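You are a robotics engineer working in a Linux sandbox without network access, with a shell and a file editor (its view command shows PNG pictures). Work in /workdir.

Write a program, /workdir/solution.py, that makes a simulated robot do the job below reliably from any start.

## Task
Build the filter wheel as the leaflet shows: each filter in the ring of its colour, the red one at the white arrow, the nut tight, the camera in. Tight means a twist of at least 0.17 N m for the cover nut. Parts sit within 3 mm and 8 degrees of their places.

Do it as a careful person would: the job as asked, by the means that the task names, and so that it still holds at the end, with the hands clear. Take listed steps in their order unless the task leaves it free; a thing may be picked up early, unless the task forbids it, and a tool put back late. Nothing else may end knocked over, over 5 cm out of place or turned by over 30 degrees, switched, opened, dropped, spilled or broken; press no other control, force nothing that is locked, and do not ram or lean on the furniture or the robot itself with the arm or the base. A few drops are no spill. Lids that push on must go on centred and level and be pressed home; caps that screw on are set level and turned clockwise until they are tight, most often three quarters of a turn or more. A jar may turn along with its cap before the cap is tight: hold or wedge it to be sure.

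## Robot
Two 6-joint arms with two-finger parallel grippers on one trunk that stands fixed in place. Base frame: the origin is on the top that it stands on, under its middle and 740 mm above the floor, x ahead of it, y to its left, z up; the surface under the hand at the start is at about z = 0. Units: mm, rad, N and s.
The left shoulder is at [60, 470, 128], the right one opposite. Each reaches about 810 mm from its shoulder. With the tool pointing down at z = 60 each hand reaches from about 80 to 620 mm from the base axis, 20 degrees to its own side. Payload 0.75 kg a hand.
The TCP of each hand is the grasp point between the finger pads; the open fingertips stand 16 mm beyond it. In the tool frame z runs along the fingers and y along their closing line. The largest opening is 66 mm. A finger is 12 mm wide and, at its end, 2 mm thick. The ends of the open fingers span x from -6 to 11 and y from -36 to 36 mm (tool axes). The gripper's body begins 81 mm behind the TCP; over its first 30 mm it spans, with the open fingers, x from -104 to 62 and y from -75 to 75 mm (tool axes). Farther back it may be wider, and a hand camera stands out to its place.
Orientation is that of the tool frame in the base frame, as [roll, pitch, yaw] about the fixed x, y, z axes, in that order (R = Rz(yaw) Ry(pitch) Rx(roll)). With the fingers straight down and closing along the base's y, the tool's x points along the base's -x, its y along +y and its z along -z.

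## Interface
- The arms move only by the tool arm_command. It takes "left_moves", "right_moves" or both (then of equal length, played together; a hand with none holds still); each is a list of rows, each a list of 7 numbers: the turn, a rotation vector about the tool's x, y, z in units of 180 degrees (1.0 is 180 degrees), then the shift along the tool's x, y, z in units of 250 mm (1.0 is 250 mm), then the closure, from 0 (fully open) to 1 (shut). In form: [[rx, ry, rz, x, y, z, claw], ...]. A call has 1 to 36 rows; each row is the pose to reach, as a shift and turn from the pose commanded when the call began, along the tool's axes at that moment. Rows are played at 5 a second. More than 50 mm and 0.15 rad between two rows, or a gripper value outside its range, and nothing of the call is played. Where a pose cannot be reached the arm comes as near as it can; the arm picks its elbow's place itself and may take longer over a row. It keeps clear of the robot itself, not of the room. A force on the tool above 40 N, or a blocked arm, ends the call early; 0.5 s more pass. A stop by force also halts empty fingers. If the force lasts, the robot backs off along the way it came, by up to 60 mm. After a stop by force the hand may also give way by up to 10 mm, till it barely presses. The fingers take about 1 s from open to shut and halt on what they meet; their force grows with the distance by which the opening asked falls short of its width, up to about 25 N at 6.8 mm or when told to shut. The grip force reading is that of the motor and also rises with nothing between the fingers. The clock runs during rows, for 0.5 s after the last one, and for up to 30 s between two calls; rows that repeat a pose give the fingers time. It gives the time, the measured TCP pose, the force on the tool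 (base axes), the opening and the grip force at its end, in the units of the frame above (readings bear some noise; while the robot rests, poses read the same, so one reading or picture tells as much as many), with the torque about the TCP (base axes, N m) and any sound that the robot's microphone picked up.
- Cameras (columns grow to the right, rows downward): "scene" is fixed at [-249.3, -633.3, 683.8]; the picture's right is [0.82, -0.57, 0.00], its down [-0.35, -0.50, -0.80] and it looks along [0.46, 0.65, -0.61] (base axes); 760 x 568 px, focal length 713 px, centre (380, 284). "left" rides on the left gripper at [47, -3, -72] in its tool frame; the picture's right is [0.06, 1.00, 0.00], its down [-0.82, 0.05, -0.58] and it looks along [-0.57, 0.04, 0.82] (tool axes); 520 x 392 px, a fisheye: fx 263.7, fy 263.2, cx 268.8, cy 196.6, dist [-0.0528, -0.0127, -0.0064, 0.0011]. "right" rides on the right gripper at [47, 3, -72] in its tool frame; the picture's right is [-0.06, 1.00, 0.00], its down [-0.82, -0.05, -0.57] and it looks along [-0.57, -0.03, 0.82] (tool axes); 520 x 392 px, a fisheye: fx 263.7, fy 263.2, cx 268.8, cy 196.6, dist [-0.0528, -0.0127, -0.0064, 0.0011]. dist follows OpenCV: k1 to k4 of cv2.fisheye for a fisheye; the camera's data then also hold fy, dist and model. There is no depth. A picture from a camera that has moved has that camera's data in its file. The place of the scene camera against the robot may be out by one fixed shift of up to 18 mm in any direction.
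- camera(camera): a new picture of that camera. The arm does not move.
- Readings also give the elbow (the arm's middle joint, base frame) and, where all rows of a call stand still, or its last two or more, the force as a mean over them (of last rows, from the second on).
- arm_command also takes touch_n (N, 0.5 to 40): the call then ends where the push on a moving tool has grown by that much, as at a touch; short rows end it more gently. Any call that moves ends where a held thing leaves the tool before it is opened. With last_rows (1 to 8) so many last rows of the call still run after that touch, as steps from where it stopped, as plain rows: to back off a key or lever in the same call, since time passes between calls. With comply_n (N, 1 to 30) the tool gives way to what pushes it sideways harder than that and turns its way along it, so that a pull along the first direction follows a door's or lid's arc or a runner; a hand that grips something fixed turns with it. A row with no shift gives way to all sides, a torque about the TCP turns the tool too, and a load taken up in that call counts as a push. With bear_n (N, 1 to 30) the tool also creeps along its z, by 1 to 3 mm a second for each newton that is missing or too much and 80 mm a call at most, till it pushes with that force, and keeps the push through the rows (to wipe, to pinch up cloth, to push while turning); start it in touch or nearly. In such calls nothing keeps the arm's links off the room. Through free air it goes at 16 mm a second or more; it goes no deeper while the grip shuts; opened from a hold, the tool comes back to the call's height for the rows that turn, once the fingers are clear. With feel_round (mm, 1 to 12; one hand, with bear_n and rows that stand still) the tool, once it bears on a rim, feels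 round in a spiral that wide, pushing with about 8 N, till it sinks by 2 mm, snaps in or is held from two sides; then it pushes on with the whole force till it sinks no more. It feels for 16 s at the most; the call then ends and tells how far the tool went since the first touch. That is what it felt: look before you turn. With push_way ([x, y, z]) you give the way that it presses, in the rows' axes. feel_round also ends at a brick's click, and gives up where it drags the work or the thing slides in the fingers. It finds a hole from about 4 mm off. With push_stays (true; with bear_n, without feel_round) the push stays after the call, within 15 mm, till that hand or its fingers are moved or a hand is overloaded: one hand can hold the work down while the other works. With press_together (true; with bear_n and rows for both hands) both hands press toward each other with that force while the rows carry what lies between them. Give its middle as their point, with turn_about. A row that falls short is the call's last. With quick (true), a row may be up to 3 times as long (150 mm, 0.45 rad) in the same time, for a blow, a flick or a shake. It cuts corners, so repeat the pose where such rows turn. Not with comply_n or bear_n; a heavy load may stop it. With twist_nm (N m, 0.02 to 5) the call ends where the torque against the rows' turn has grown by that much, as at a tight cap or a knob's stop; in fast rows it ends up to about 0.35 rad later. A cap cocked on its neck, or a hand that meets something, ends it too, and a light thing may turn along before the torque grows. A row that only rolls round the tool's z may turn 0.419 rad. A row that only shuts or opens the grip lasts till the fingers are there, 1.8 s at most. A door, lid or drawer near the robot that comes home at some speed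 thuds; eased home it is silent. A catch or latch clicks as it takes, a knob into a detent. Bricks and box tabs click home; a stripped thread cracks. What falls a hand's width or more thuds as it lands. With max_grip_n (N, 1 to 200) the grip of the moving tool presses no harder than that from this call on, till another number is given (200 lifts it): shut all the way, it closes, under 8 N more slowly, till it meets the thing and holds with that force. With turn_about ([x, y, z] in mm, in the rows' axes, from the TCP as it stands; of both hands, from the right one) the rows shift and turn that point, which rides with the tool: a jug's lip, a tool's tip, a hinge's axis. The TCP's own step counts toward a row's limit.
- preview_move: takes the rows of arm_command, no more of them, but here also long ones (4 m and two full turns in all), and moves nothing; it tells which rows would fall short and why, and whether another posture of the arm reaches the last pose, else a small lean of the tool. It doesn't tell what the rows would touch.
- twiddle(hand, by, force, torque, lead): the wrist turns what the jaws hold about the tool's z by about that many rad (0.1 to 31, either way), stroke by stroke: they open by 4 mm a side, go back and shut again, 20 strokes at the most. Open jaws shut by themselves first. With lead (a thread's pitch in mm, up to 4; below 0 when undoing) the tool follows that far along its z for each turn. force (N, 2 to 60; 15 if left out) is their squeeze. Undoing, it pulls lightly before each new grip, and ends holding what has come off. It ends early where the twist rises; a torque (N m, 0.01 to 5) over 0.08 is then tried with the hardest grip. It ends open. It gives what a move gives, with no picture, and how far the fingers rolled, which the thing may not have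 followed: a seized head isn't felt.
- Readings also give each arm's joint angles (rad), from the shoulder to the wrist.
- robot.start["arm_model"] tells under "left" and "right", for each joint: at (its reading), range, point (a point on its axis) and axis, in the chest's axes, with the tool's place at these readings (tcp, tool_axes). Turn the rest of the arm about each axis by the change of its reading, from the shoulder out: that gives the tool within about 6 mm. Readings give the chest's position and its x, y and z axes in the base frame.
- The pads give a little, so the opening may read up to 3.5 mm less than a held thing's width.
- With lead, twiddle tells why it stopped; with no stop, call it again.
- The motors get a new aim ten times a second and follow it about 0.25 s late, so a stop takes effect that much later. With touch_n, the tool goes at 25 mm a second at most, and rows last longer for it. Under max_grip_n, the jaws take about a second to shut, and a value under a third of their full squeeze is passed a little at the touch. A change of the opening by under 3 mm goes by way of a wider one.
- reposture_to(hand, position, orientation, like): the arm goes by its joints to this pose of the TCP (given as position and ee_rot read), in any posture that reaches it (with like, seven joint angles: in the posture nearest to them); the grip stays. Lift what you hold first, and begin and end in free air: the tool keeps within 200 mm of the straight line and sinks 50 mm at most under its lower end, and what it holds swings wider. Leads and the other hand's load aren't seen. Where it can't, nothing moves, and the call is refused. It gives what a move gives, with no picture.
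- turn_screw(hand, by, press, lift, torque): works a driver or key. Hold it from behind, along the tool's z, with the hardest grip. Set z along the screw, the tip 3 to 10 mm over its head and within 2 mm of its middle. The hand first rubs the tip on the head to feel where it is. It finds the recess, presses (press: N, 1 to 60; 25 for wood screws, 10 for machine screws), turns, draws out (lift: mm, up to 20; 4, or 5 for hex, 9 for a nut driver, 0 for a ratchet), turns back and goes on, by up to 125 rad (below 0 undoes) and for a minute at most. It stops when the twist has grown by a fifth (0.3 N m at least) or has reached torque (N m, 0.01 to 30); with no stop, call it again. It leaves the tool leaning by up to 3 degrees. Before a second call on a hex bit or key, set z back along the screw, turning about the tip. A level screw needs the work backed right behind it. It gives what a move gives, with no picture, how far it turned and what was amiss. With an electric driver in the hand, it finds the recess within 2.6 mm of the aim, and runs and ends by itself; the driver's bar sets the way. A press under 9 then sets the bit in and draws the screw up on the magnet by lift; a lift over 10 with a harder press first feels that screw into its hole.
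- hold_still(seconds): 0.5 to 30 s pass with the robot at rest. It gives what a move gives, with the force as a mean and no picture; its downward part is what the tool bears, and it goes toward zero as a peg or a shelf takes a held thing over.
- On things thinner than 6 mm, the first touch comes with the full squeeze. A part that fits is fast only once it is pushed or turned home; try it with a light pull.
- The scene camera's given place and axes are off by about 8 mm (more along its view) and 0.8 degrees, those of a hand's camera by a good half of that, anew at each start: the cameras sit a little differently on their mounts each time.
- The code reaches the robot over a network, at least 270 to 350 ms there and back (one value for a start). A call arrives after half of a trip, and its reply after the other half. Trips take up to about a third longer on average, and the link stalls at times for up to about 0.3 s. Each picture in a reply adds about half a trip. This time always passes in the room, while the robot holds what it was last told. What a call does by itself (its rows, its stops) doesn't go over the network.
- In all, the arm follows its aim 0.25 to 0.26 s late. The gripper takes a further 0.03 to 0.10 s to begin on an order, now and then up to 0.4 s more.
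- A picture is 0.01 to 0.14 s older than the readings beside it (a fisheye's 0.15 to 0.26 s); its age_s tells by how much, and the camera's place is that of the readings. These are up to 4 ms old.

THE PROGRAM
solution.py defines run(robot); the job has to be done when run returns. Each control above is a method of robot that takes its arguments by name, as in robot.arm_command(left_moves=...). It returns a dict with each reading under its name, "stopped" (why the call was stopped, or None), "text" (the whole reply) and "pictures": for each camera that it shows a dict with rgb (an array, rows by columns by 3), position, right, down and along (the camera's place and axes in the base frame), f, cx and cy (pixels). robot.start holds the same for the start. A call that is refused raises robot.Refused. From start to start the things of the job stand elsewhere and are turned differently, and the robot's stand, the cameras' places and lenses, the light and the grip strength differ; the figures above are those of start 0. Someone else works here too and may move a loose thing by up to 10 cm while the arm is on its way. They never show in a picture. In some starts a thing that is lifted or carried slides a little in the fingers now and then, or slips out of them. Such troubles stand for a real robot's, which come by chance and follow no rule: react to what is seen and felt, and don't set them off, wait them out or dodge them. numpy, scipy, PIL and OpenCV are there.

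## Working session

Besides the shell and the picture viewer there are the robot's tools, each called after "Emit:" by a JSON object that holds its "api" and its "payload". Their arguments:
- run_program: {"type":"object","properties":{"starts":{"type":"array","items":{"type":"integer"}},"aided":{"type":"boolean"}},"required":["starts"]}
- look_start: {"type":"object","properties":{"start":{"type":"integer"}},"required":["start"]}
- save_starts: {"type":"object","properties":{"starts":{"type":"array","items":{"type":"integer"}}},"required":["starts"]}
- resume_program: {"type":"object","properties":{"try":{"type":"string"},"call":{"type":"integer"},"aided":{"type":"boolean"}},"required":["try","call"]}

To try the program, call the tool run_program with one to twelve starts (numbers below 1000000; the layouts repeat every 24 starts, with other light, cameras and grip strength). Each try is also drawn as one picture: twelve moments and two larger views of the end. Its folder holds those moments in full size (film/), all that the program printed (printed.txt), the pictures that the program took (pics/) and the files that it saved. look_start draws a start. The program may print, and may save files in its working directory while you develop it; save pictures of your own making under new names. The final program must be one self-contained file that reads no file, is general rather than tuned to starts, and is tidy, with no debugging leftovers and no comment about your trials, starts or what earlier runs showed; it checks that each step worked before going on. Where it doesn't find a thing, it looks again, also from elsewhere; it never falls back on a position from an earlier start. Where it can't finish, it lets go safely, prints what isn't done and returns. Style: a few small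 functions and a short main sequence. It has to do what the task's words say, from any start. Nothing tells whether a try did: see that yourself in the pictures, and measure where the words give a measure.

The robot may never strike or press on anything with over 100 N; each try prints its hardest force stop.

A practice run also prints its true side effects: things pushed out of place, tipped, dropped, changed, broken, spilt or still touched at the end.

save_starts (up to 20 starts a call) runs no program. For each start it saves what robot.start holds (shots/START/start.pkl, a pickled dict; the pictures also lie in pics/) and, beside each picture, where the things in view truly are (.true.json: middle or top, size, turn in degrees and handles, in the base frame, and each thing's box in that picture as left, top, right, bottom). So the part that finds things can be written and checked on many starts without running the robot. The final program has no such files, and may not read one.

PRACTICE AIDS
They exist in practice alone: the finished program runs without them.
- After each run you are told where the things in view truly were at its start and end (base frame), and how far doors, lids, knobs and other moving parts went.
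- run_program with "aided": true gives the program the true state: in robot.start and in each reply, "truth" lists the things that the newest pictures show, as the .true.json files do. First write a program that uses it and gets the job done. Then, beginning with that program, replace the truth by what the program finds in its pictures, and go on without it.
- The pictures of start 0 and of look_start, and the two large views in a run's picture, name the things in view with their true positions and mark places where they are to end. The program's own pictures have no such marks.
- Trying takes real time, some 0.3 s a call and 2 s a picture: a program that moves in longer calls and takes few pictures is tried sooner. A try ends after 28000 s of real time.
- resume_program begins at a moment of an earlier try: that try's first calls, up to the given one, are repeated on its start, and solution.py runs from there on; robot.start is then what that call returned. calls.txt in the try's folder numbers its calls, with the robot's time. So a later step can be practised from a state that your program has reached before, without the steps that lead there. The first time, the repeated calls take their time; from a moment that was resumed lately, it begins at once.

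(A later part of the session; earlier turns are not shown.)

```bash
cd /workdir && cat src/40_arm.py src/50_find.py src/60_plan.py
```

```text
# ---------------------------------------------------------------- the arms

JOINTS = [0, 1, 3, 4, 5, 6]
FRICTION = np.array([4.5, 9, 7.5, 2, 0.5, 6]) / 1000
SAG = np.array([0, 4.3, 3, 13, 18, 0]) / 1e5
WIDEST, TIP, WRIST, LINK, STRETCH = 66, 16.3, 200, 303, 597
FINGER = np.array([[8.5, 0, 16.5], [-2, 0, 16.5], [8.5, 2, 16.5], [-29, 7, -57],
                   [17, 22, -26], [21, 45, -33], [-29, 45, -57]])


def frame_of(position, axes):
    return frame(position, Rotation.from_matrix(np.transpose(axes)).as_matrix())


def camera_pose(picture):
    return frame_of(picture["position"], [picture[key] for key in ("right", "down", "along")])


def row_of(change):
    return [*turn_vector(change), *change[:3, 3]]


def fingers(opening):
    return [(FINGER + opening / 2 * Y) * [1, side, 1] for side in (1, -1)]


class Arm:
    """One arm, with its joints' offsets, its camera's mount and the play that friction leaves in each joint."""

    def __init__(self, robot, side):
        self.robot, self.side, self.sign = robot, side, 1 if side == "left" else -1
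        model, chest = robot.start["arm_model"][side], robot.start["chest position"]
        self.zero, self.limits = np.array(model["at"])[JOINTS], np.array(model["range"])[JOINTS]
        self.pivots, self.axes = np.add(model["point"], chest)[JOINTS], unit(np.array(model["axis"])[JOINTS])
        self.home = frame_of(np.add(model["tcp"], chest), model["tool_axes"])
        self.offsets, self.slack, self.closure = np.zeros(6), np.zeros(6), 0.0
        self.note(robot.start)
        self.goal, self.load, self.held, self.wall = self.joints, None, None, np.inf
        self.mount = self.told_mount = inverse(self.pose) @ camera_pose(robot.start["pictures"][side])

    def forward(self, joints):
        """The tool's pose and Jacobian."""
        moved, axes, pivots = np.eye(4), [], []
        for axis, pivot, angle in zip(self.axes, self.pivots, joints - self.zero):
            axes.append(moved[:3, :3] @ axis)
            pivots.append(carry(moved, pivot))
            step = turn(axis * angle)
            moved = moved @ frame(pivot - step @ pivot, step)
        pose = moved @ self.home
        return pose, np.hstack([np.cross(axes, pose[:3, 3] - pivots), axes]).T

    def solve(self, pose, joints=None):
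        """The joint angles for a pose, near the given ones or else with the elbow up; None if it is out of reach."""
        if joints is None:
            bearing = heading(carry(pose, -WRIST * Z) - self.pivots[1])
            roll = wrap(heading(np.cross(pose[:3, 1], Z)) - bearing)
            joints = np.array([-self.sign * bearing, 0.2, 1.6, 0, 1.3, self.sign * roll])
        for _ in range(25):
            reached, jacobian = self.forward(joints)
            step = np.linalg.solve(jacobian, gap(pose, reached))
            joints = joints + step / max(1, abs(step).max() / 0.35)
            if abs(step).max() < 1e-4:
                return joints
        return None

    def note(self, reply):
        read = {key[len(self.side) + 1:]: value for key, value in reply.items() if key.startswith(self.side)}
        pose = frame(read["position"], Rotation.from_euler("xyz", read["ee_rot"]).as_matrix())
        self.joints = self.solve(pose, np.array(read["joint angles"])[JOINTS])
        self.reply, self.opening, self.force = reply, read["opening"], read["force"]
        self.twist = -pose[:3, 2] @ read["ft_torque"]

    @property
    def pose(self):
        return self.forward(self.joints + self.offsets)[0]

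    @property
    def wound(self):
        """How far the last joint is turned clockwise, as seen along the tool."""
        return self.joints[5] * np.sign(self.axes[5] @ self.home[:3, 2])

    def elbow_room(self, pose):
        """How far the elbow stays from the wall on the left; it swings back as the hand nears the shoulder."""
        wrist = carry(pose, -WRIST * Z) - self.pivots[1]
        rise = np.arctan2(wrist[2], np.hypot(*wrist[:2])) + np.arccos(min(1, np.linalg.norm(wrist) / LINK / 2))
        return self.wall - 60 - self.pivots[1, 1] - LINK * np.cos(rise) * np.sin(heading(wrist))

    def within_reach(self, pose, stretch=STRETCH):
        """The pose, moved in or out if the arm would be all but stretched or its elbow at the wall."""
        wrist = carry(pose, -WRIST * Z) - self.pivots[1]
        outward = unit(wrist * [1, 1, 0])
        for _ in range(20):
            pose = shifted(pose, 4 * outward * (self.elbow_room(pose) < 14 and wrist[1] < 0))
        return shifted(pose, -outward * 1.2 * max(np.linalg.norm(wrist) - stretch, 0))

    def aim(self, joints, slack):
        """The pose to command so that the joints come to rest at these readings."""
        pose, jacobian = self.forward(joints)
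        lever = jacobian[2] - 130 * np.cross(jacobian[3:].T, pose[:3, 2])[:, 2]
        return self.forward(joints + SAG * lever + slack)[0]

    def moves(self, rows, closure):
        return {self.side + "_moves": np.c_[np.divide(rows, [np.pi] * 3 + [250] * 3), [closure] * len(rows)].tolist()}

    def reaches(self, pose, opening):
        """Whether the hand can go to a pose, and a little nearer to the shoulder, without meeting the robot itself."""
        goal = self.solve(shifted(pose, 3 * unit((self.pivots[1] - pose[:3, 3]) * [1, 1, 0])))
        if goal is None:
            return False
        origin = inverse(self.aim(self.joints, self.slack))
        rows = [row_of(origin @ self.aim(joints, 0)) for joints in np.linspace(self.joints, goal - self.offsets, 20)]
        return f"{len(rows)} (row" not in self.robot.preview_move(**self.moves(rows, 1 - opening / WIDEST))["text"]

    def send(self, rows, **options):
        """Plays (turn, shift) rows with the present closure. Gives the reason if they were stopped."""
        self.note(self.robot.arm_command(**self.moves(rows, self.closure), **options))
        if self.reply["stopped"]:
            self.goal, self.slack = self.joints, np.zeros(6)
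        return self.reply["stopped"]

    def play(self, poses, rest=1, keep=0.0, **options):
        """Plays tool poses as rows, each aimed ahead of the friction.
        Of the last move's miss the share `keep` is not made up for."""
        joints, slack, rows = self.joints + keep * (self.goal - self.joints), self.slack, []
        origin = inverse(self.aim(joints, slack))
        for pose in poses:
            goal = self.solve(pose, joints + self.offsets)
            if goal is None:
                raise Trouble("a pose is out of reach")
            way = np.clip((goal - self.offsets - joints) / 0.0012, -1, 1)
            slack, joints = slack + way ** 2 * (np.sign(way) * FRICTION - slack), goal - self.offsets
            rows.append(row_of(origin @ self.aim(joints, slack)))
        self.goal, self.slack = joints, slack
        if stopped := self.send(rows + rows[-1:] * rest, **options):
            raise Trouble(f"the {self.side} hand was {stopped}")

    def move(self, pose, step=35, rest=1, **options):
        """Goes straight to a pose, turning the way that the joints allow."""
        while True:
            start, here, goal = self.joints + self.offsets, self.pose[:3, 3], self.solve(pose)
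            if goal is None:
                raise Trouble("a pose is out of reach")
            turns = [self.forward(start + (goal - start) * share)[0][:3, :3] for share in np.linspace(0, 1, 7)]
            angle = sum(np.linalg.norm(turn_vector(a.T @ b)) for a, b in zip(turns, turns[1:]))
            count = int(max(np.linalg.norm(pose[:3, 3] - here) / step, angle / 0.11)) + 1
            shares = np.arange(1, count + 1)[:min(30, int(2.6 / max(angle, 1e-6) * count))] / count
            poses = [frame(here + (pose[:3, 3] - here) * share, self.forward(start + (goal - start) * share)[0][:3, :3])
                     for share in shares]
            self.play([self.within_reach(stop, STRETCH + 5) for stop in poses], rest, **options)
            if len(shares) == count:
                return

    def creep(self, pose, point, keep=0.6):
        """A fine move that takes a point of the tool to its place in the pose.
        Sideways it goes by the wrist, which sticks least."""
        here = self.forward(self.joints + keep * (self.goal - self.joints) + self.offsets)[0]
        miss, lever = carry(pose, point) - carry(here, point), here[:3, :3] @ (point + WRIST * Z)
        miss[2] *= abs(miss[2]) > 1.2
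        axes = turn(Z * gap(pose, here)[5]) @ swing(unit(lever), unit(lever + miss * [1, 1, 0])) @ here[:3, :3]
        axes = axes if np.linalg.norm(turn_vector(axes.T @ pose[:3, :3])) < 0.018 else pose[:3, :3]
        self.play([frame(carry(here, point) + miss - axes @ point, axes)], keep=keep)

    def settle(self, pose, point=TIP * Z, within=0.7):
        """Corrects small misses till the point of the tool rests at its place."""
        for _ in range(6):
            if np.linalg.norm((carry(pose, point) - carry(self.pose, point)) * [1, 1, 0.35]) < within:
                break
            self.creep(pose, point, 0.4)

    def roll(self, angle, step, **options):
        """Turns the hand about its own axis."""
        angles = np.linspace(0, angle, int(abs(angle) / step) + 2)[1:]
        stopped = self.send([[0, 0, at, 0, 0, 0] for at in angles], **options)
        self.goal = self.joints
        return stopped

    def grip(self, opening):
        self.closure = float(np.clip(1 - opening / WIDEST, 0, 1))
        self.send([np.zeros(6)] * 3)

    def look(self):
        picture = self.robot.camera(camera=self.side)["pictures"][self.side]
        self.joints = self.solve(camera_pose(picture) @ inverse(self.told_mount), self.joints)
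        return self.locate(View(picture, self.joints))

    def locate(self, view):
        """Gives the view its pose by the arm's present calibration, and leaves out the fingers."""
        tool = self.forward(view.joints + self.offsets)[0]
        view.seen_from(tool @ self.mount)
        for finger in fingers(self.opening):
            view.hide(carry(tool, finger), 3)
        return view




# ---------------------------------------------------------------- finding things

TABLE, BOARD = np.array([[-60, -600], [560, 620]]), 9


def grid_of(corners, step, height):
    places = np.mgrid[corners[0, 0]:corners[1, 0]:step, corners[0, 1]:corners[1, 1]:step].transpose(1, 2, 0)
    return np.dstack([places, np.full(places.shape[:2], height)])


def fuse(views, colour, places):
    """How much each place of a grid looks like the colour over all views, and whether it is seen."""
    seen = sum(view.from_above(view.clear, places) for view in views)
    return sum(view.from_above(view.share(colour), places) for view in views) / (seen + 0.02), seen / (seen + 0.02)


def blobs(views, part, corners, floor, colour):
    """The places between the corners that look most like the part, by colour and size, and how much they do."""
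    step, rim = min(3.0, part.radius / 6), 1.1 * part.radius + 14
    places = grid_of(corners + [[-rim], [rim]], step, floor + 0.7 * min(part.height, 36))
    like, seen = fuse(views, colour, places)
    radii = step * np.hypot(*np.indices([2 * int(rim / step) + 1] * 2) - int(rim / step))
    inner, outer = (radii < part.radius) * (0.3 + 2 * (radii / 72) ** 4), 1.0 * (abs(radii - rim + 5) < 5)
    match = sum(sign * cv2.filter2D(like, -1, kernel) / np.maximum(cv2.filter2D(seen, -1, kernel), 0.55 * kernel.sum())
                for sign, kernel in ((1, inner), (-0.8, outer)))
    match *= ((places[..., :2] > corners[0]) & (places[..., :2] < corners[1])).all(-1)
    for _ in range(3 if part.radius > 50 else 7):
        best = np.unravel_index(match.argmax(), match.shape)
        if match[best] > 0.25:
            yield places[best], match[best]
        match *= np.linalg.norm(places - places[best], axis=-1) > 1.7 * part.radius


def around(place, reach):
    return place[:2] + np.array([[-reach], [reach]])


def best_views(views, place):
    """The two nearest views of a place."""
    def remoteness(view):
        return np.linalg.norm(view.pose[:3, 3] - place) / (view.shows(view.project(place[None]))[0] + 0.1)

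    return sorted(views, key=remoteness)[:2]


def spot(views, part, corners, floor=5, colour=None):
    """Fits of the part at its likeliest places between the corners, the best first."""
    fits, search = [], 3 + part.radius / 10
    for place, match in blobs(views, part, corners, floor, colour or part.colour):
        best = best_views(views, place)
        fits.append(max(Fit(best, part.shape, guess, part.spread, search) for guess in part.guesses(place, floor)))
        fits[-1].score *= min(1, 0.3 + 1.5 * match)
    return sorted(fits, reverse=True)


def turned(part, pose, vector):
    """The pose turned about the part's middle, in the part's axes."""
    return pose @ frame(part.core * Z, turn(vector)) @ frame(-part.core * Z)


def polish(views, part, pose):
    """The best of several fits that start near a pose; a part on its side may point either way."""
    lying = 1 < tilt(pose) < 2.2
    turns = [0 * Z, *0.12 * np.eye(3), *-0.12 * np.eye(3)] + [np.pi * X] * int(lying)
    fit = max(Fit(views, part.shape, turned(part, pose, vector), part.spread, search)
              for vector in turns for search in (2.5, 6))
    if (part.name == "nut" or part.name in FILTERS and lying) and wrong_way_round(views, part, fit.pose):
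        LOG("REVERSED")  #D
        return Fit(views, part.shape, turned(part, fit.pose, np.pi * X), part.spread, 2.5)
    return fit


def rummage(views, part, pose, dice):
    """The best of many fits that start at random over a pose, for a wide part that leans on something."""
    best = Fit(views, part.shape, pose, part.spread)
    for start in itertools.takewhile(lambda _: best.score < 0.65, range(70)):
        guess = nudge(best.pose if start % 2 else shifted(pose, 20 * Z), dice.normal(0, [10, 10, 8, 0.22, 0.22, 0.15]))
        best = max(best, Fit(views, part.shape, guess, part.spread, 12))
    return best


def wrong_way_round(views, part, pose):
    """Whether the views show the underside where the top should be, or the top where the underside should be.
    A nut's underside has a boss, a filter's is dark."""
    spokes = np.linspace(5, 10.5, 7)[:, None, None] * circle(0 * Z, 1, DARKER)[:, :3]
    doubt = 0
    for view in views:
        rise = unit(carry(inverse(pose), view.pose[:3, 3]) - part.core * Z)[2]
        pixels = view.project(carry(pose, spokes + (part.height if rise > 0 else 2 * part.core - part.height) * Z))
        light = sample(view.tone[..., 2], pixels)[:, view.shows(pixels).all(0)]
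        if abs(rise) > 0.25 and light.shape[1] > 5:
            doubt += rise * (np.median(np.ptp(light, axis=0)) - 0.14 if part.name == "nut" else -0.6 - np.median(light))
    return doubt > 0


def find_fingers(arm, views):
    """Corrects the camera's mount by the fingers, which stay dark and still in every picture."""
    picture = dict(views[0].picture, rgb=np.max([view.rgb for view in views], 0))
    fit = Fit([View(picture).seen_from(arm.mount)], finger_shape, np.eye(4), [5, 5, 6, 0.007, 0.007, 0.007], 14)
    if fit.score < 0.6:
        raise Trouble(f"the {arm.side} camera does not show the fingers")
    arm.mount = inverse(fit.pose) @ arm.mount


def weight_of(fit):
    """The matrix that scales a miss of this fit's pose to its uncertainty."""
    least = np.diag(np.square([0.3, 0.3, 0.3, 0.002, 0.002, 0.002]))
    return np.linalg.inv(np.linalg.cholesky(np.linalg.inv(fit.certainty + 1e-3 * np.eye(6)) + least))


def calibrate(arms, sightings):
    """Finds the joints' offsets and cameras' mounts with which all (arm, view, fit) sightings of the housing agree.
    Gives the housing's pose."""
    if min(sum(sighting[0] is arm for sighting in sightings) for arm in arms) < 3:
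        raise Trouble("the housing is not seen well enough")
    base, tips = levelled(sightings[0][2].pose), frame(TIP * Z)
    base[2, 3] = BOARD
    arm_spread = [0.03, 0.02, 0.02, 0.05, 0.03, 0.04] + [0.3] * 3 + [0.004] * 3
    spread = np.array([arm_spread, arm_spread, [50, 50, 1.5, 0.002, 0.002, 1] * 2])
    seen = [(arm, view.joints, inverse(view.pose) @ fit.pose, weight_of(fit)) for arm, view, fit in sightings]

    def unpack(values):
        *rows, last = values.reshape(3, 12) * spread
        trial = {arm: (row[:6], nudge(tips, row[6:]) @ inverse(tips) @ arm.mount) for arm, row in zip(arms, rows)}
        return trial, nudge(base, last[:6])

    def misses(values):
        trial, housing = unpack(values)
        return np.concatenate([values] + [
            weight @ gap(arm.forward(joints + trial[arm][0])[0] @ trial[arm][1] @ pose, housing)
            for arm, joints, pose, weight in seen])

    found, housing = unpack(least_squares(misses, np.zeros(36), loss="soft_l1", f_scale=2, ftol=1e-5).x)
    for arm in arms:
        arm.offsets, arm.mount = found[arm]
    return housing


# ---------------------------------------------------------------- planning

SPINS = np.arange(24) * np.pi / 12
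WALL = 640  # to the left of the board's middle
TRUNK, SHOULDER = [(0, 52, 110), (0, 35, 900)], [(0, 80, 150), (0, 105, 20)]


@functools.cache
def hand_points(opening):
    """Points on the fingers, the gripper's body, its camera and the wrist, in the tool frame."""
    blades = [[x, side * (opening / 2 + y), TIP - back]
              for back in [*range(0, 20, 4), *range(20, 75, 8)] for side in (1, -1)
              for x in np.linspace(-2 - 0.37 * back, 8.5 + 0.2 * back, 4)
              for y in (back / 10, np.interp(back, [0, 42, 50], [2, 22, 45]))]
    body = itertools.product(np.linspace(-104, 62, 8), np.linspace(-75, 75, 7), (-81, -111))
    camera = itertools.product((45, 65, 78), (-22, 0, 22), (-64,))
    wrist = itertools.product((-45, 45), (-45, 45), (-160, -200, -240))
    return np.array([*blades, *body, *camera, *wrist])


def grip_pose(part, spin, lean):
    """The tool's pose in the part's frame when it pinches the part's axis."""
    axes = turn(Z * spin) @ turn(Y * lean) @ DOWN
    pinch = np.array([0 if part.name == "nut" and not lean else 3, 0, TIP - 5.5 * np.sin(lean) ** 2])
    height = part.grip[1] + 5 * abs(np.sin(lean)) if abs(lean) < 1.2 else part.core + 0.3 * part.height * np.cos(lean)
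    return frame(height * Z - axes @ pinch, axes)


def gaze(arm, place, roll, lean, side, offset):
    """The pose that has the place at this offset in the tool frame; roll and leans count from the arm's own bearing."""
    bearing = turn(Z * heading(place - arm.pivots[1]))
    axes = bearing @ turn([side * arm.sign, -lean, 0]) @ turn(Z * roll * arm.sign) @ DOWN
    return frame(place - axes @ offset, axes)


def lookout(arm, bearing=0.0, roll=0.0):
    """A pose high over the table on a circle round the shoulder."""
    place = arm.pivots[1] * [1, 1, 0] + turn(Z * bearing * arm.sign) @ [310, 0, 230]
    return frame(place, turn(Z * (bearing + roll) * arm.sign) @ turn(Y * 0.25) @ DOWN)


class Bench:
    """The arms, the parts and what else stands in the way."""
    ground = grid_of(TABLE + [[-200], [200]], 4, 0)

    def __init__(self, robot):
        self.arms, self.parts = [Arm(robot, "left"), Arm(robot, "right")], all_parts()
        self.housing, self.board, self.clutter = self.parts["housing"], None, None
        self.twists, self.failures, self.dice = [], 0, np.random.default_rng(0)
        self.troubles = Trouble, robot.Refused, np.linalg.LinAlgError

    def known(self):
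        return [part for part in self.parts.values() if part.pose is not None]

    def map_clutter(self, views):
        """Notes what stands behind the board. A wide thing rises away from the robot, as the leaflet does;
        any other is taken for a box."""
        taken = (fuse(views, "clutter", self.ground)[0] > 0.7) & (self.ground[..., 0] > self.board[0, 3] + 105)
        for part in self.known():
            taken &= np.linalg.norm((self.ground - part.middle())[..., :2], axis=-1) > max(part.radius, part.height / 2)
        taken = ndimage.binary_closing(ndimage.binary_opening(taken, np.ones((2, 2))), np.ones((2, 2)))
        taken = ndimage.binary_fill_holes(taken)
        boxes = ndimage.binary_opening(taken, np.ones((12, 12)))
        sheets = ndimage.binary_dilation(ndimage.binary_opening(boxes, np.ones((5, 40))), iterations=12, mask=taken)
        depth = 4 * np.cumsum(np.maximum.accumulate(sheets), 0)
        heights = np.where(depth > 0, np.minimum(2 * depth, 270), 70 * boxes)
        outside, nearest = ndimage.distance_transform_edt(heights == 0, 4, return_indices=True)
        inside = np.maximum(ndimage.distance_transform_edt(heights, 4) - 4, 0)
        self.clutter = np.float32([heights[tuple(nearest)], inside - outside + 2])

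    def intrusion(self, points):
        """How deep each point lies in something, or below zero how far it is from the nearest thing."""
        cells = (points[:, :2] - self.ground[0, 0, :2]).T / 4
        height, inset = (ndimage.map_coordinates(layer, cells, order=1, mode="nearest") for layer in self.clutter)
        x, y, z = carry(inverse(self.board), points).T
        depths = [np.minimum(0.45 * (height - points[:, 2]), inset + 0.05 * z),
                  np.min([100 - abs(x), 360 - abs(y), -z], 0), -BOARD - z, y - WALL]
        solids = [(np.eye(4), TRUNK), *((frame(arm.pivots[1] * [1, 1, 0]), SHOULDER) for arm in self.arms)]
        for pose, bulk in solids + [(part.pose, part.bulk) for part in self.known()]:
            x, y, z = carry(inverse(pose), points).T
            depths += [np.minimum(radius - np.hypot(x - middle, y), height / 2 - abs(z - height / 2))
                       for middle, radius, height in bulk]
        return np.max(depths, 0)

    def crowding(self, pose, opening):
        """By how much the hand comes nearer to something than it should."""
        points = hand_points(opening)
        return (self.intrusion(carry(pose, points)) + np.minimum(2 + 0.1 * (TIP - points[:, 2]), 12)).max()

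    def cost(self, arm, pose, opening=WIDEST):
        """How awkward a pose is: crowded, leaning, far off or near the joints' limits. From 30 on it is not to be used.
        After failures it may be closer, and some chance is added so that the next try goes another way."""
        crowding = self.crowding(pose, opening) - self.failures
        wrist = carry(pose, -WRIST * Z) + 25 * Z - arm.pivots[1]
        cost = (5 * max(crowding, 0) + 0.2 * max(crowding + 6, 0) + 2 * (1 + pose[2, 2])
                + np.interp(arm.elbow_room(shifted(pose, 30 * Z)), [12, 22, 45], [30, 5, 0])
                + np.interp(np.linalg.norm(wrist), [550, 585, 602, 612], [0, 2, 10, 30])
                + max(170 - np.hypot(*wrist[:2]), 0) / 2 + 2 * self.failures * self.dice.random())
        joints = arm.solve(pose) if cost < 30 else None
        if joints is None:
            return max(cost, 30) + 70
        margin = min(abs(joints[4]) - 0.2, *(joints - arm.limits[:, 0]), *(arm.limits[:, 1] - joints))
        return cost + 200 * max(0.2 - margin, 0) + 0.15 * joints[5] ** 2 + joints[3] ** 2

    def easiest(self, arm, poses, opening=WIDEST):
        return min(poses, key=lambda pose: self.cost(arm, pose, opening))

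    def grips(self, arm, part, place, leans):
        """Grips with their costs, both where the part lies and at the place it goes to; the best first."""
        options = []
        for lean in {*leans, *np.negative(leans)}:
            grips = [grip_pose(part, spin, lean) for spin in SPINS]
            takes, puts = (np.array([self.cost(arm, pose @ grip, part.grip[0] + 12) for grip in grips])
                           for pose in (part.pose, place))
            costs = takes + (puts.min() if part.round else puts) + np.interp(lean, [-0.5, 0, 0.5], [2, 0, 5])
            options += zip(costs, grips)
        return sorted(options, key=lambda option: option[0])

    def plan(self, arm, part):
        """A grip and where to go with it: the part's seat (None), else a free place to stand it or lay it on."""
        ways = [(None, [0] if part.name == "nut" else [0, 0.15, 0.3, 0.45], 45),
                (self.free_place(arm, part), [*np.arange(0, 0.6, 0.16), *np.arange(0.64, 1.15, 0.08)], 70),
                (self.free_place(arm, part, lying=True), [1.57, 1.75, 1.9, 2.05, 2.2, 2.36], 70)]
        for place, leans, limit in ways[self.hides_wheel(part):]:
            for cost, grip in self.grips(arm, part, self.seat(part) if place is None else place, leans):
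                if cost > limit: LOG("cost", cost); break  #D
                if cost < limit and arm.reaches(part.pose @ grip, part.grip[0] + 12):
                    LOG("cost", cost, "lean", np.degrees(np.pi - tilt(grip)), None if place is None else place[:3, 3])  #D
                    return grip, place
                LOG("  short", cost, "lean", np.degrees(np.pi - tilt(grip)))  #D
        raise Trouble(f"there is no room to grip the {part.name} part")

    def hides_wheel(self, part):
        """Whether the part is a wide one that lies loose on the wheel."""
        if not part.handled or part.placed or part.round or part.pose is None:
            return False
        return bool(np.hypot(*(part.middle() - self.housing.middle())[:2]) < part.radius + self.housing.radius)

    def free_place(self, arm, part, lying=False):
        """The part's pose on the roomiest place of the arm's half of the board: upright, or lying across the arm."""
        places = carry(self.board, [[x, y * arm.sign, 0] for x in (-60, -30, 0, 30) for y in range(130, 320, 20)])
        others = [(other.middle(), other.radius) for other in self.known()]
        place = max(places, key=lambda place: min(np.linalg.norm(place - middle) - radius for middle, radius in others))
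        across = turn(Z * heading(place - arm.pivots[1])) @ turn(X * np.pi / 2)
        return frame(place + part.radius * Z - part.core * across[:, 2], across) if lying else frame(place)

    def call(self, arm):
        """Parks the other arm and gives this one."""
        for other in self.arms:
            if other is not arm:
                self.park(other)
        return arm

    def park(self, arm):
        if np.linalg.norm(gap(arm.pose, lookout(arm))[:3]) > 40:
            self.travel(arm, lookout(arm))

    def seat(self, part):
        base, offset, _ = SEATS[part.name]
        return self.parts[base].pose @ frame(offset)

    def blocked(self, arm, start, end):
        """Whether the hand or its load would come too near something between two poses."""
        change = gap(end, start)
        for share in np.linspace(0, 1, int(np.linalg.norm(change * [1, 1, 1, 80, 80, 80]) / 12) + 2):
            pose = nudge(start, share * change)
            lowest = carry(pose @ arm.held, arm.load.hull) if arm.load else carry(pose, hand_points(WIDEST)[:64])
            if max(self.crowding(pose, WIDEST) + 3, self.intrusion(lowest).max() + 14) > 0:
                return True
        return False

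    def travel(self, arm, pose):
        """Goes up, across and down to a pose, no higher than needed; by way of the board if it has to."""
        middle = gaze(arm, carry(self.board, [-30, 190 * arm.sign, 0]), 0, 0, 0, 50 * Z)
        for stops, height in itertools.product(([arm.pose, pose], [arm.pose, middle, pose]), range(50, 190, 20)):
            way = [arm.within_reach(shifted(stop, Z * max(0, height - stop[2, 3]))) for stop in stops]
            if not any(self.blocked(arm, *leg) for leg in zip(way, way[1:])):
                break
        else: LOG("no clear way")  #D
        if len(way) > 2: LOG("detour", height)  #D
        for stop in way:
            if min(np.linalg.norm(gap(stop, other) * [1, 1, 1, 100, 100, 100]) for other in (arm.pose, pose)) > 5:
                arm.move(stop, rest=0)
        arm.move(arm.within_reach(pose), step=25)
```

```bash
cd /workdir && cat src/70_look.py src/80_work.py
```

```text
# ---------------------------------------------------------------- looking

# (bearing, roll) of the looks over the table, and (roll, lean, side lean, distance) of the looks at the housing
SWEEP = [(0.15, -1.57), (-0.25, -1.57), (-0.7, -1.57), (-1.15, -1.57), (-1.6, -1.57),
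         (-1.4, 1.57), (-0.95, 1.57), (-0.5, 1.57), (-0.08, 1.57)]
GAZES = [(0, 0.3, 0, 190), (1, 0.5, -0.2, 130), (2, 0.2, 0.2, 120), (0, 0.1, 0, 115),
         (-2, 0.2, -0.2, 120), (-1, 0.5, 0.2, 130), (0, 0.3, 0, 120)]
MIDDLE = np.array([[120, -200], [400, 220]])
SURE, LIKELY = 0.5, 0.36
IN_HAND = [2.5, 0.4, 2.5, 0.02, 0.12, 0.05]  # how far a held part may shift and turn


def look_from(arm, poses):
    views = []
    for pose in poses:
        arm.move(pose)
        views.append(arm.look())
    return views


def sweep(arm):
    return look_from(arm, [lookout(arm, *stop) for stop in SWEEP])


def mistaken(bench, part, fit):
    """Whether a fit is rather of a part of like size, an empty ring, or the blue window under the red ring."""
    def apart(place):
        return np.hypot(*(place - part.middle(fit.pose))[:2])

    disc, weak = bench.parts["disc"], fit.score < 0.6
    if disc.placed and part.name in FILTERS:
        rings = [colour for colour, centre in RINGS.items() if apart(carry(disc.pose, centre)) < 15]
        if rings and (tilt(fit.pose) > 1 or weak and (part.name, *rings) == ("blue", "red")):
            return True
    others = [other for other in bench.known() if other is not part]
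    return weak and any(apart(other.middle()) + abs(other.radius - part.radius) < 15 for other in others)


def leads_to(bench, part, views, corners):
    """The poses in which the part may lie on the table or the wheel, the likeliest first."""
    fits = spot(views, part, corners)
    if part.handled and bench.parts[SEATS[part.name][0]].placed:
        seat = bench.seat(part)[:3, 3]
        fits += [fit for fit in spot(views, part, corners, seat[2]) if np.linalg.norm(fit.pose[:3, 3] - seat) < 160]
    if part.handled and part.name in FILTERS:  # Upside down it shows little colour.
        fits += [fit for fit in spot(views, part, corners, colour="clutter") if tilt(fit.pose) > 2 and fit.score > 0.6]
    least = 0.85 * (LIKELY if part.round else SURE)
    return [fit.pose for fit in sorted(fits, reverse=True) if fit.score > least and not mistaken(bench, part, fit)]


def look_round(arm, housing):
    """Looks over the table, then at the housing from all sides. Gives both sets of views and the housing's place."""
    wide = sweep(arm)
    find_fingers(arm, wide)
    fits = [fit for view in wide[2:8] for fit in spot([arm.locate(view)], housing, MIDDLE)]
    if not fits or max(fits).score < LIKELY:
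        raise Trouble("the housing is nowhere to be seen")
    place = max(fits).pose[:3, 3] * [1, 1, 0] + BOARD * Z
    close = look_from(arm, [gaze(arm, place, *angles, distance * Z) for *angles, distance in GAZES])
    arm.move(shifted(arm.pose, 60 * Z), rest=0)
    arm.move(lookout(arm), rest=0)
    return wide, close, place


def survey(bench):
    """Looks over the table with both hands, calibrates both arms on the housing and notes where everything is."""
    housing = bench.housing
    bench.arms[1].move(lookout(bench.arms[1], roll=-1.57))
    rounds = [(arm, *look_round(arm, housing)) for arm in bench.arms]
    sightings = [(arm, view, fit) for arm, _, close, place in rounds for view in close
                 for fit in spot([view], housing, around(place, 45))[:1] if fit.score > 0.62]
    housing.pose = calibrate(bench.arms, sightings)
    sightings = [(arm, view, Fit([arm.locate(view)], housing.shape, housing.pose, housing.spread))
                 for arm, _, close, _ in rounds for view in close]
    LOG("sightings", *["%.2f" % sighting[2].score for sighting in sightings])  #D
    bench.board = housing.pose = calibrate(bench.arms, [sighting for sighting in sightings if sighting[2].score > 0.42])
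    housing.placed, bench.arms[0].wall = True, bench.board[1, 3] + WALL
    views = [arm.locate(view) for arm, wide, _, _ in rounds for view in wide]
    for part in (bench.parts[name] for name in ORDER):
        part.leads = leads_to(bench, part, views, TABLE)
        part.pose = part.leads.pop(0) if part.leads else None
        LOG("lead", part.name, *[ERR(bench, part, pose) for pose in [part.pose] + part.leads if pose is not None])  #D
    bench.map_clutter(views)


def inspect(bench, arm, place, distance):
    """Two views of a place from different sides."""
    views = []
    for rolls, offset in (((-0.6, 0, 0.6), [-30, 0, distance + 28]), ((-2, -1.2, 1.2, 2), [3, 0, distance])):
        for back in (0, 40, 80, 130):
            pose = bench.easiest(arm, [gaze(arm, place, roll, lean, side, offset + back * Z) for roll in rolls
                                       for lean in (0, 0.3, -0.25, -0.5) for side in (0, 0.3, -0.3)])
            if bench.crowding(arm.within_reach(pose), WIDEST) < 0:
                break
        bench.travel(arm, pose)
        views.append(arm.look())
    return views


def find(bench, part):
    """Looks closely where the part is thought to be; failing that, around there and then over the whole table.
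    Gives the arm that found it and that arm's views of it."""
    leads, sweeps = [part.pose] * (part.pose is not None) + part.leads, list(bench.arms)
    part.leads, last = [], part.pose
    for _ in range(7):
        while sweeps and not leads:
            arm = bench.call(sweeps.pop(-1 if part.name in ORDER[-3:] else 0))
            bench.travel(arm, lookout(arm))
            leads = leads_to(bench, part, sweep(arm), TABLE)[:3]
        if not leads:
            break
        part.pose = leads.pop(0)
        place = part.middle()
        arm = bench.call(min(bench.arms, key=lambda arm: np.linalg.norm(arm.pivots[1] - place)))
        views = inspect(bench, arm, place, 75 + max(part.radius, part.height) / 2)
        poses = [pose for view in views[::-1] for pose in leads_to(bench, part, [view], around(place, 130))[:2]]
        near = [pose for pose in poses if np.linalg.norm(part.middle(pose) - place) < 35]
        fit = max(polish(views, part, pose) for pose in near + [part.pose])
        if part.handled and not (part.round or part.placed):
            fit = max(fit, rummage(views, part, fit.pose if fit.score > LIKELY else part.pose, bench.dice))
        LOG("find", part.name, place, "%.2f" % fit.score, ERR(bench, part, fit.pose), len(near), *["| " + ERR(bench, part, pose) for pose in poses])  #D
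        for view in views: SHOT("find", view, part, fit)  #D
        trusting = bench.failures not in (2, 3)  # A weak match that has led nowhere may be something else.
        expected = near and trusting
        if fit.score > (0.39 if expected and part.round else SURE if expected or part.placed else 0.6):
            part.pose = fit.pose
            return arm, views
        leads = [pose for pose in poses if np.linalg.norm(part.middle(pose) - place) > 35][:1] + leads
    part.pose = last
    raise Trouble(f"the {part.name} part is nowhere to be seen")


def check_grip(arm):
    """Looks how the held part sits in the fingers now. Gives the view, with that part left out."""
    part, view = arm.load, arm.look()
    base, view.pose = view.pose, arm.mount
    fit = max(Fit([view], part.outline, arm.held, IN_HAND, search) for search in (2.5, 7))
    if fit.score < 0.7 and not part.round:  # It may have turned in the fingers.
        guesses = [turned(part, fit.pose, Z * spin) for spin in (0, 0.1, -0.1, 0.2, -0.2)]
        fit = max(fit, *(Fit([view], part.outline, guess, IN_HAND, 7) for guess in guesses))
        fit = max(fit, Fit([view], part.outline, fit.pose, IN_HAND, 2.5))
    SHOT("hand", view, part, fit)  #D
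    LOG("in hand", part.name, "%.2f" % fit.score, gap(fit.pose, arm.held) * [1, 1, 1, 57, 57, 57], "open", arm.opening)  #D
    seen_well = tilt(arm.held) > 2.5  # The fingers hide most of a part that is held aslant.
    if fit.score < 0.25 * seen_well or abs(arm.opening - part.grip[0] + 1) > 3:
        raise Trouble(f"the {part.name} part is not properly in the fingers")
    arm.held = fit.pose
    view.hide(carry(arm.held, part.hull), 3)
    view.pose = base
    return view


def refit(bench, views, names):
    """Fits those of the named parts that are on the wheel, from the top down, each hiding what lies behind it.
    Gives their scores."""
    scores = {}
    for part in (bench.parts[name] for name in names if bench.parts[name].placed):
        fit = Fit(views, part.shape, part.pose, part.spread * [0.4, 0.4, 0.4, 0.5, 0.5, 0.3], 2.5)
        if fit.score < 0.62:
            spun = [turned(part, part.pose, Z * spin) for spin in (0.2, -0.2, 0.4, -0.4)]
            others = [bench.seat(part)] if part.round else spun
            wide = max(Fit(views, part.shape, pose, part.spread, 10) for pose in [part.pose, *others])
            fit = wide if wide.score > max(fit.score + 0.1, LIKELY) else fit
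        for view in views: SHOT("refit", view, part, fit)  #D
        LOG("  refit", part.name, "%.2f" % fit.score, gap(fit.pose, part.pose) * [1, 1, 1, 57, 57, 57])  #D
        scores[part.name] = fit.score
        if fit.score > 0.28:
            part.pose = fit.pose
        for view in views:
            view.hide(carry(part.pose, part.hull), 2)
    return scores


def follow_arrow(bench, views):
    """With the cover on the shaft, sets the hidden housing under it and turns that to where its arrow shows."""
    housing, cover = bench.housing, bench.parts["cover"]
    shift = gap(cover.pose, bench.seat(cover))[:3]
    if -5 < shift[2] < 20 and tilt(cover.pose) < 0.1:
        guesses = [nudge(housing.pose, np.r_[shift[:2], 0, 0, 0, spin]) for spin in np.linspace(-0.3, 0.3, 13)]
        fit = max(Fit(views, arrow_shape, guess, [0.4, 0.4, 0.7, 0.003, 0.003, 0.1], 3) for guess in guesses)
        LOG("  arrow %.2f" % fit.score, gap(fit.pose, housing.pose) * [1, 1, 1, 57, 57, 57])  #D
        if fit.score > SURE:
            housing.pose = fit.pose


def review(bench, arm):
    """Looks at the wheel, follows it if it has moved, and notes which of the parts in sight sit as they should."""
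    cover, nut = bench.parts["cover"], bench.parts["nut"]
    names = ("camera", "nut", "cover") if cover.placed else (*FILTERS, "disc", "housing")
    base = cover if cover.placed else bench.housing
    views = inspect(bench, arm, base.middle(), 115)
    scores = refit(bench, views, names)
    if scores[base.name] < SURE:
        before, views = base.pose, find(bench, base)[1]
        change = gap(base.pose, before) * [1, 1, 0, 0, 0, 1]
        for part in bench.parts.values():
            if part.placed and part is not base:
                part.pose = nudge(before, change) @ inverse(before) @ part.pose
        scores = refit(bench, views, names)
    if cover.placed and not cover.seated:
        follow_arrow(bench, views)
    for part in (bench.parts[name] for name in scores if name != "housing"):
        miss = inverse(bench.seat(part)) @ part.pose
        aside, spin = np.hypot(*miss[:2, 3]), abs(heading(miss[:3, 0])) * (not part.round)
        LOG("  review", part.name, miss[:3, 3], "tilt", np.degrees(tilt(miss)), "yaw", np.degrees(spin), TRUE(part.name))  #D
        if not (part.seated and part in (cover, nut)):
            slop = 3 if part is cover else 1
            seen = scores[part.name] > LIKELY or part.name == "disc"  # The filters hide most of the disc.
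            part.placed = seen and aside < 8 and miss[2, 3] > -7
            home = aside < 2.5 * slop and spin < 0.04 * slop and miss[2, 3] < 2.5 and tilt(miss) < 0.1
            part.seated = part.placed and home and part is not nut
            if not part.seated: LOG("  UNSEATED", part.name, part.placed)  #D
    if cover.seated:
        bench.housing.pose = cover.pose @ frame(-SEATS["cover"][1])
    LOG("  housing", TRUE("housing"))  #D


# ---------------------------------------------------------------- handling

TAPS = [np.zeros(6)] * 2 + [np.r_[radius * turn(Z * 2.4 * k)[:, 0], 0, 0, 0.008 * radius * (-1) ** k]
                            for k, radius in enumerate([1, 1, 1, 1.5, 1.5, 2, 2, 2])]
THREAD, PRESS = 6.3, 6
TIGHT, DRAG = 0.17, 0.09  # N m; the wrist reads up to DRAG more than the nut gets


def grasp(bench, arm, part, grip, views):
    """Closes the fingers on the part, looking once more that it is still there."""
    bench.travel(arm, part.pose @ grip @ frame(-(35 + part.height / 2) * Z))
    views = [*views, arm.look()]
    fit, last = (Fit(some, part.shape, part.pose, part.spread, 3) for some in (views, views[-1:]))
    LOG("hover %.2f %.2f" % (fit.score, last.score), ERR(bench, part, fit.pose)); SHOT("hover", views[-1], part, last)  #D
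    if last.score < 0.3 or np.linalg.norm(part.middle(last.pose) - part.middle(fit.pose)) > 5:
        raise Trouble(f"the {part.name} part is no longer where it was")
    level = part.round and tilt(fit.pose) < 0.1
    part.pose = frame(part.middle(fit.pose) - part.core * Z, levelled(fit.pose)[:3, :3]) if level else fit.pose
    tool = part.pose @ grip
    arm.grip(part.grip[0] + 12)
    above = arm.within_reach(tool @ frame(-(15 + part.height / 3) * Z))
    arm.move(above, step=10)
    arm.settle(above, within=1.2)
    arm.move(tool, step=4, touch_n=15)
    arm.settle(tool, within=0.6)
    LOG("at grip", gap(arm.pose, tool) * [1, 1, 1, 57, 57, 57])  #D
    if np.linalg.norm(gap(arm.pose, tool)[:3]) > 5:
        raise Trouble(f"the hand does not get to the {part.name} part")
    close(arm, part, inverse(arm.pose) @ part.pose)


def close(arm, part, held):
    arm.grip(0)
    part.handled = True
    arm.load, arm.held, part.pose = part, shifted(held, -Y * carry(held, part.grip[1] * Z)[1]), None
    check_grip(arm)


def release(arm):
    """Opens the fingers and draws them back."""
    part, arm.load = arm.load, None
    if part:
        part.pose = arm.pose @ arm.held
        if arm.opening < 8 and not part.placed:
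            part.pose[2, 3] = BOARD
        arm.grip(part.grip[0] + 12)
    arm.move(arm.within_reach(arm.pose @ frame(-45 * Z)), step=10, rest=0)
    arm.grip(WIDEST)


def height_over(arm, seat):
    return gap(arm.pose @ arm.held, seat)[2]


def lower(arm, seat):
    """Feeds the held part down towards the seat till it bears. Gives the height that is left."""
    aimed = height = height_over(arm, seat)
    while aimed > -14 and height - aimed < (1.5 if arm.force[2] > 6 else 6):
        keep, aimed = 0.6 if height - aimed < 2 else 1, aimed - 3
        arm.creep(shifted(seat, aimed * Z) @ inverse(arm.held), arm.held[:3, 3], keep)
        height = height_over(arm, seat)
        if aimed < 14 or height - aimed > 1.5: LOG("    down", aimed, gap(arm.pose @ arm.held, seat) * [1, 1, 1, 57, 57, 57], arm.force)  #D
    return height


def lift(arm, height):
    arm.move(arm.within_reach(shifted(arm.pose, height * Z)), step=8, rest=0)


def carry_over(bench, arm, seat, height):
    """Takes the held part to this height over the seat. Gives the turn about its axis that suits the arm best."""
    spins = [frame(axes=turn(Z * spin)) for spin in (SPINS if arm.load.round else [0])]
    spin = min(spins, key=lambda spin: bench.cost(arm, seat @ spin @ inverse(arm.held), arm.load.grip[0] + 12))
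    bench.travel(arm, shifted(seat, height * Z) @ spin @ inverse(arm.held))
    return spin


def set_down(bench, arm, place):
    """Stands the held part on a free place."""
    lift(arm, 25 + SEATS[arm.load.name][2] * arm.load.placed)
    arm.load.placed = False
    place = place @ carry_over(bench, arm, place, 30)
    with contextlib.suppress(Trouble):
        check_grip(arm)
    arm.move(shifted(place, 8 * Z) @ inverse(arm.held), step=8)
    lower(arm, place)
    release(arm)


def insert(bench, arm, part):
    """Brings the held part onto its seat. Where it catches, lifts it a little, looks again and tries close by."""
    (base, _, entry), seat = SEATS[part.name], bench.seat(part)
    spin = frame(axes=levelled(inverse(seat) @ arm.pose @ arm.held)[:3, :3]) if part.round else np.eye(4)
    if part.placed and part.name == "cover":  # Its lug has to clear the guide pin.
        lift(arm, 27 - min(height_over(arm, seat), 22))
    height = min(height_over(arm, seat), entry) if part.placed else entry
    if not part.placed:
        lift(arm, 25)
        check_grip(arm)
        spin = carry_over(bench, arm, seat, entry + 20)
    for count, tap in enumerate(TAPS):
        view = check_grip(arm)
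        if part.round:
            refit(bench, [view], [name for name in (*FILTERS * (base == "disc"), "nut", base) if name != part.name])
        seat = nudge(bench.seat(part) @ spin, tap)
        above = shifted(seat, (height + 3.5) * Z) @ inverse(arm.held)
        arm.move(above, step=5)
        arm.settle(above, arm.held[:3, 3], 0.5)
        LOG("over seat", gap(arm.pose @ arm.held, seat) * [1, 1, 1, 57, 57, 57], TRUE(part.name), TRUE(base))  #D
        height = lower(arm, seat)
        if not part.round and 3 < height < entry - 4:
            arm.send([np.zeros(6)] * 3, bear_n=6, feel_round=3, push_way=(-arm.pose[2, :3]).tolist())
            arm.goal, height = arm.joints, height_over(arm, seat)
            LOG("felt", gap(arm.pose @ arm.held, seat) * [1, 1, 1, 57, 57, 57], arm.force)  #D
        if -4 < height < {"nut": THREAD + 2.3, "camera": 2.3}.get(part.name, 1.6 + 0.1 * count):
            part.placed = True
            return
        arm.move(shifted(arm.pose, 8 * Z), step=4)
    raise Trouble(f"the {part.name} part does not go onto its seat")


def stroke(arm):
    """Turns the held nut clockwise as far as the wrist allows, and in a few short steps once it stiffens.
    Pressing on it keeps the wheel from turning along. Gives the greatest twist."""
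    stiff, most = 0, 0
    while (room := 2.9 - arm.wound) > 0.08 and stiff < 5 and most < TIGHT + DRAG + 0.06 and arm.opening > 21.5:
        options = {} if stiff else {"twist_nm": 0.12}
        stopped = arm.roll(min(room, 0.09 if stiff else 1.5), 0.05 if stiff else 0.13, bear_n=PRESS, **options)
        stiff, most = stiff + 1 if stopped or arm.twist > 0.16 else 0, max(most, arm.twist * (not stopped))
        LOG("  turned %.2f twist %.2f" % (arm.wound, arm.twist), arm.force, arm.opening, arm.reply[arm.side + "_grip_force"], stopped and stopped[:60])  #D
        if not stopped and most > max(TIGHT + DRAG, arm.twist + 0.04):
            break
    arm.send([[0, 0, 0, 0, 0, -np.clip(arm.force[2] / 1.4, 0, 7)]])
    return most


def regrip(bench, arm, nut):
    """Opens the fingers, turns the wrist back and grips the nut again on its axis."""
    nut.pose, arm.load = arm.pose @ arm.held, None
    arm.grip(nut.grip[0] + 12)
    while arm.wound > -2.65:
        arm.roll(-min(arm.wound + 2.8, 2.9), 0.35)
    view = arm.look()
    fit = Fit([view], nut.shape, nut.pose, [3, 3, 2, 0.01, 0.01, 1], 4)
    if fit.score < 0.22:
        raise Trouble("the nut is not under the hand")
    axes = swing(arm.pose[:3, 2], -bench.seat(nut)[:3, 2]) @ arm.pose[:3, :3]
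    tool = frame(carry(fit.pose, (nut.grip[1] + TIP) * Z), axes)
    LOG("regrip %.2f" % fit.score, gap(arm.pose, tool) * [1, 1, 1, 57, 57, 57], gap(fit.pose, bench.seat(nut))[2], TRUE("nut"), TRUE("cover")); SHOT("regrip", view, nut, fit)  #D
    arm.settle(tool, within=0.6)
    close(arm, nut, inverse(arm.pose) @ fit.pose)


def screw(bench, arm, nut):
    """Screws the nut down till it is tight. Where the fingers slip early, a few more strokes draw it on."""
    for count in range(16):
        if count or arm.wound > 2 or np.hypot(*arm.held[:2, 3]) > 2.5 or tilt(arm.held) < np.pi - 0.07:
            regrip(bench, arm, nut)
        before, twist = arm.pose @ arm.held, stroke(arm)
        LOG("stroke %.2f" % twist, height_over(arm, bench.seat(nut)))  #D
        bench.twists += [twist] * int(twist > TIGHT and height_over(arm, bench.seat(nut)) < 3.5)
        nut.seated = max(bench.twists, default=0) > TIGHT + DRAG + 0.012 * max(5 - len(bench.twists), -1)
        if arm.opening < 21.5:
            arm.held = inverse(arm.pose) @ before
            raise Trouble("the nut slips out of the fingers")
        if nut.seated:
            return
    raise Trouble("the nut does not get tight")


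def fit_part(bench, part):
    """Takes the part to its seat. One that cannot be gripped for that, or that hides the wheel,
    is only set down on a better place."""
    arm, views = find(bench, part)
    grip, place = bench.plan(arm, part)
    grasp(bench, arm, part, grip, views)
    if place is not None:
        return set_down(bench, arm, place)
    if not (part.name == "nut" and part.placed):
        bench.twists = []
        insert(bench, arm, part)
    if part.name == "nut":
        screw(bench, arm, part)
    release(arm)
    review(bench, arm)


def let_go(bench):
    """Empties the hands and parks them; what is still held is put down on the board, unless it is on its seat."""
    for arm in bench.arms:
        with contextlib.suppress(*bench.troubles):
            arm.send([np.zeros(6)])
            if arm.load and arm.opening > 8 and not arm.load.placed:
                set_down(bench, arm, bench.free_place(arm, arm.load, lying=tilt(arm.held) < 1.9))
        with contextlib.suppress(*bench.troubles):
            if arm.closure:
                release(arm)
            bench.park(arm)


def build(bench):
    """Fits the parts in their order, each till it is seen to sit. Gives the names of those that are left."""
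    tries, failures, looked, dropped = dict.fromkeys(ORDER, 0), dict.fromkeys(ORDER, 0), True, False
    while (todo := [name for name in ORDER if not bench.parts[name].seated]) and tries[todo[0]] < 9:
        part, bench.failures = bench.parts[todo[0]], min(failures[todo[0]], 4)
        LOG("=====", todo[0], tries[todo[0]] + 1); SAVE(bench)  #D
        try:
            tries[part.name] += 1
            if dropped and not part.round:
                find(bench, part)
            if not bench.hides_wheel(part) and (not looked or part.name == "cover"):
                review(bench, bench.call(bench.arms[part.name in ORDER[-3:]]))
                looked = True
            if all(bench.parts[name].seated for name in ORDER[:ORDER.index(part.name)]) and not part.seated:
                fit_part(bench, part)
            dropped = False
        except bench.troubles as trouble:
            print(f"Trying again: {trouble}")
            LOG("TROUBLE", trouble)  #D
            failures[part.name] += 1
            dropped = (dropped or any(arm.load for arm in bench.arms)) and not part.placed
            looked = not (part.placed or dropped)
            let_go(bench)
    return todo


def run(robot):
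    bench = Bench(robot)
    for _ in range(2):
        try:
            survey(bench)
            break
        except bench.troubles as trouble:
            print(f"Looking again: {trouble}")
    else:
        print("Not done:", ", ".join(ORDER))
        return
    todo = build(bench)
    let_go(bench)
    print("Not done: " + ", ".join(todo) if todo else "The filter wheel is built.")
```

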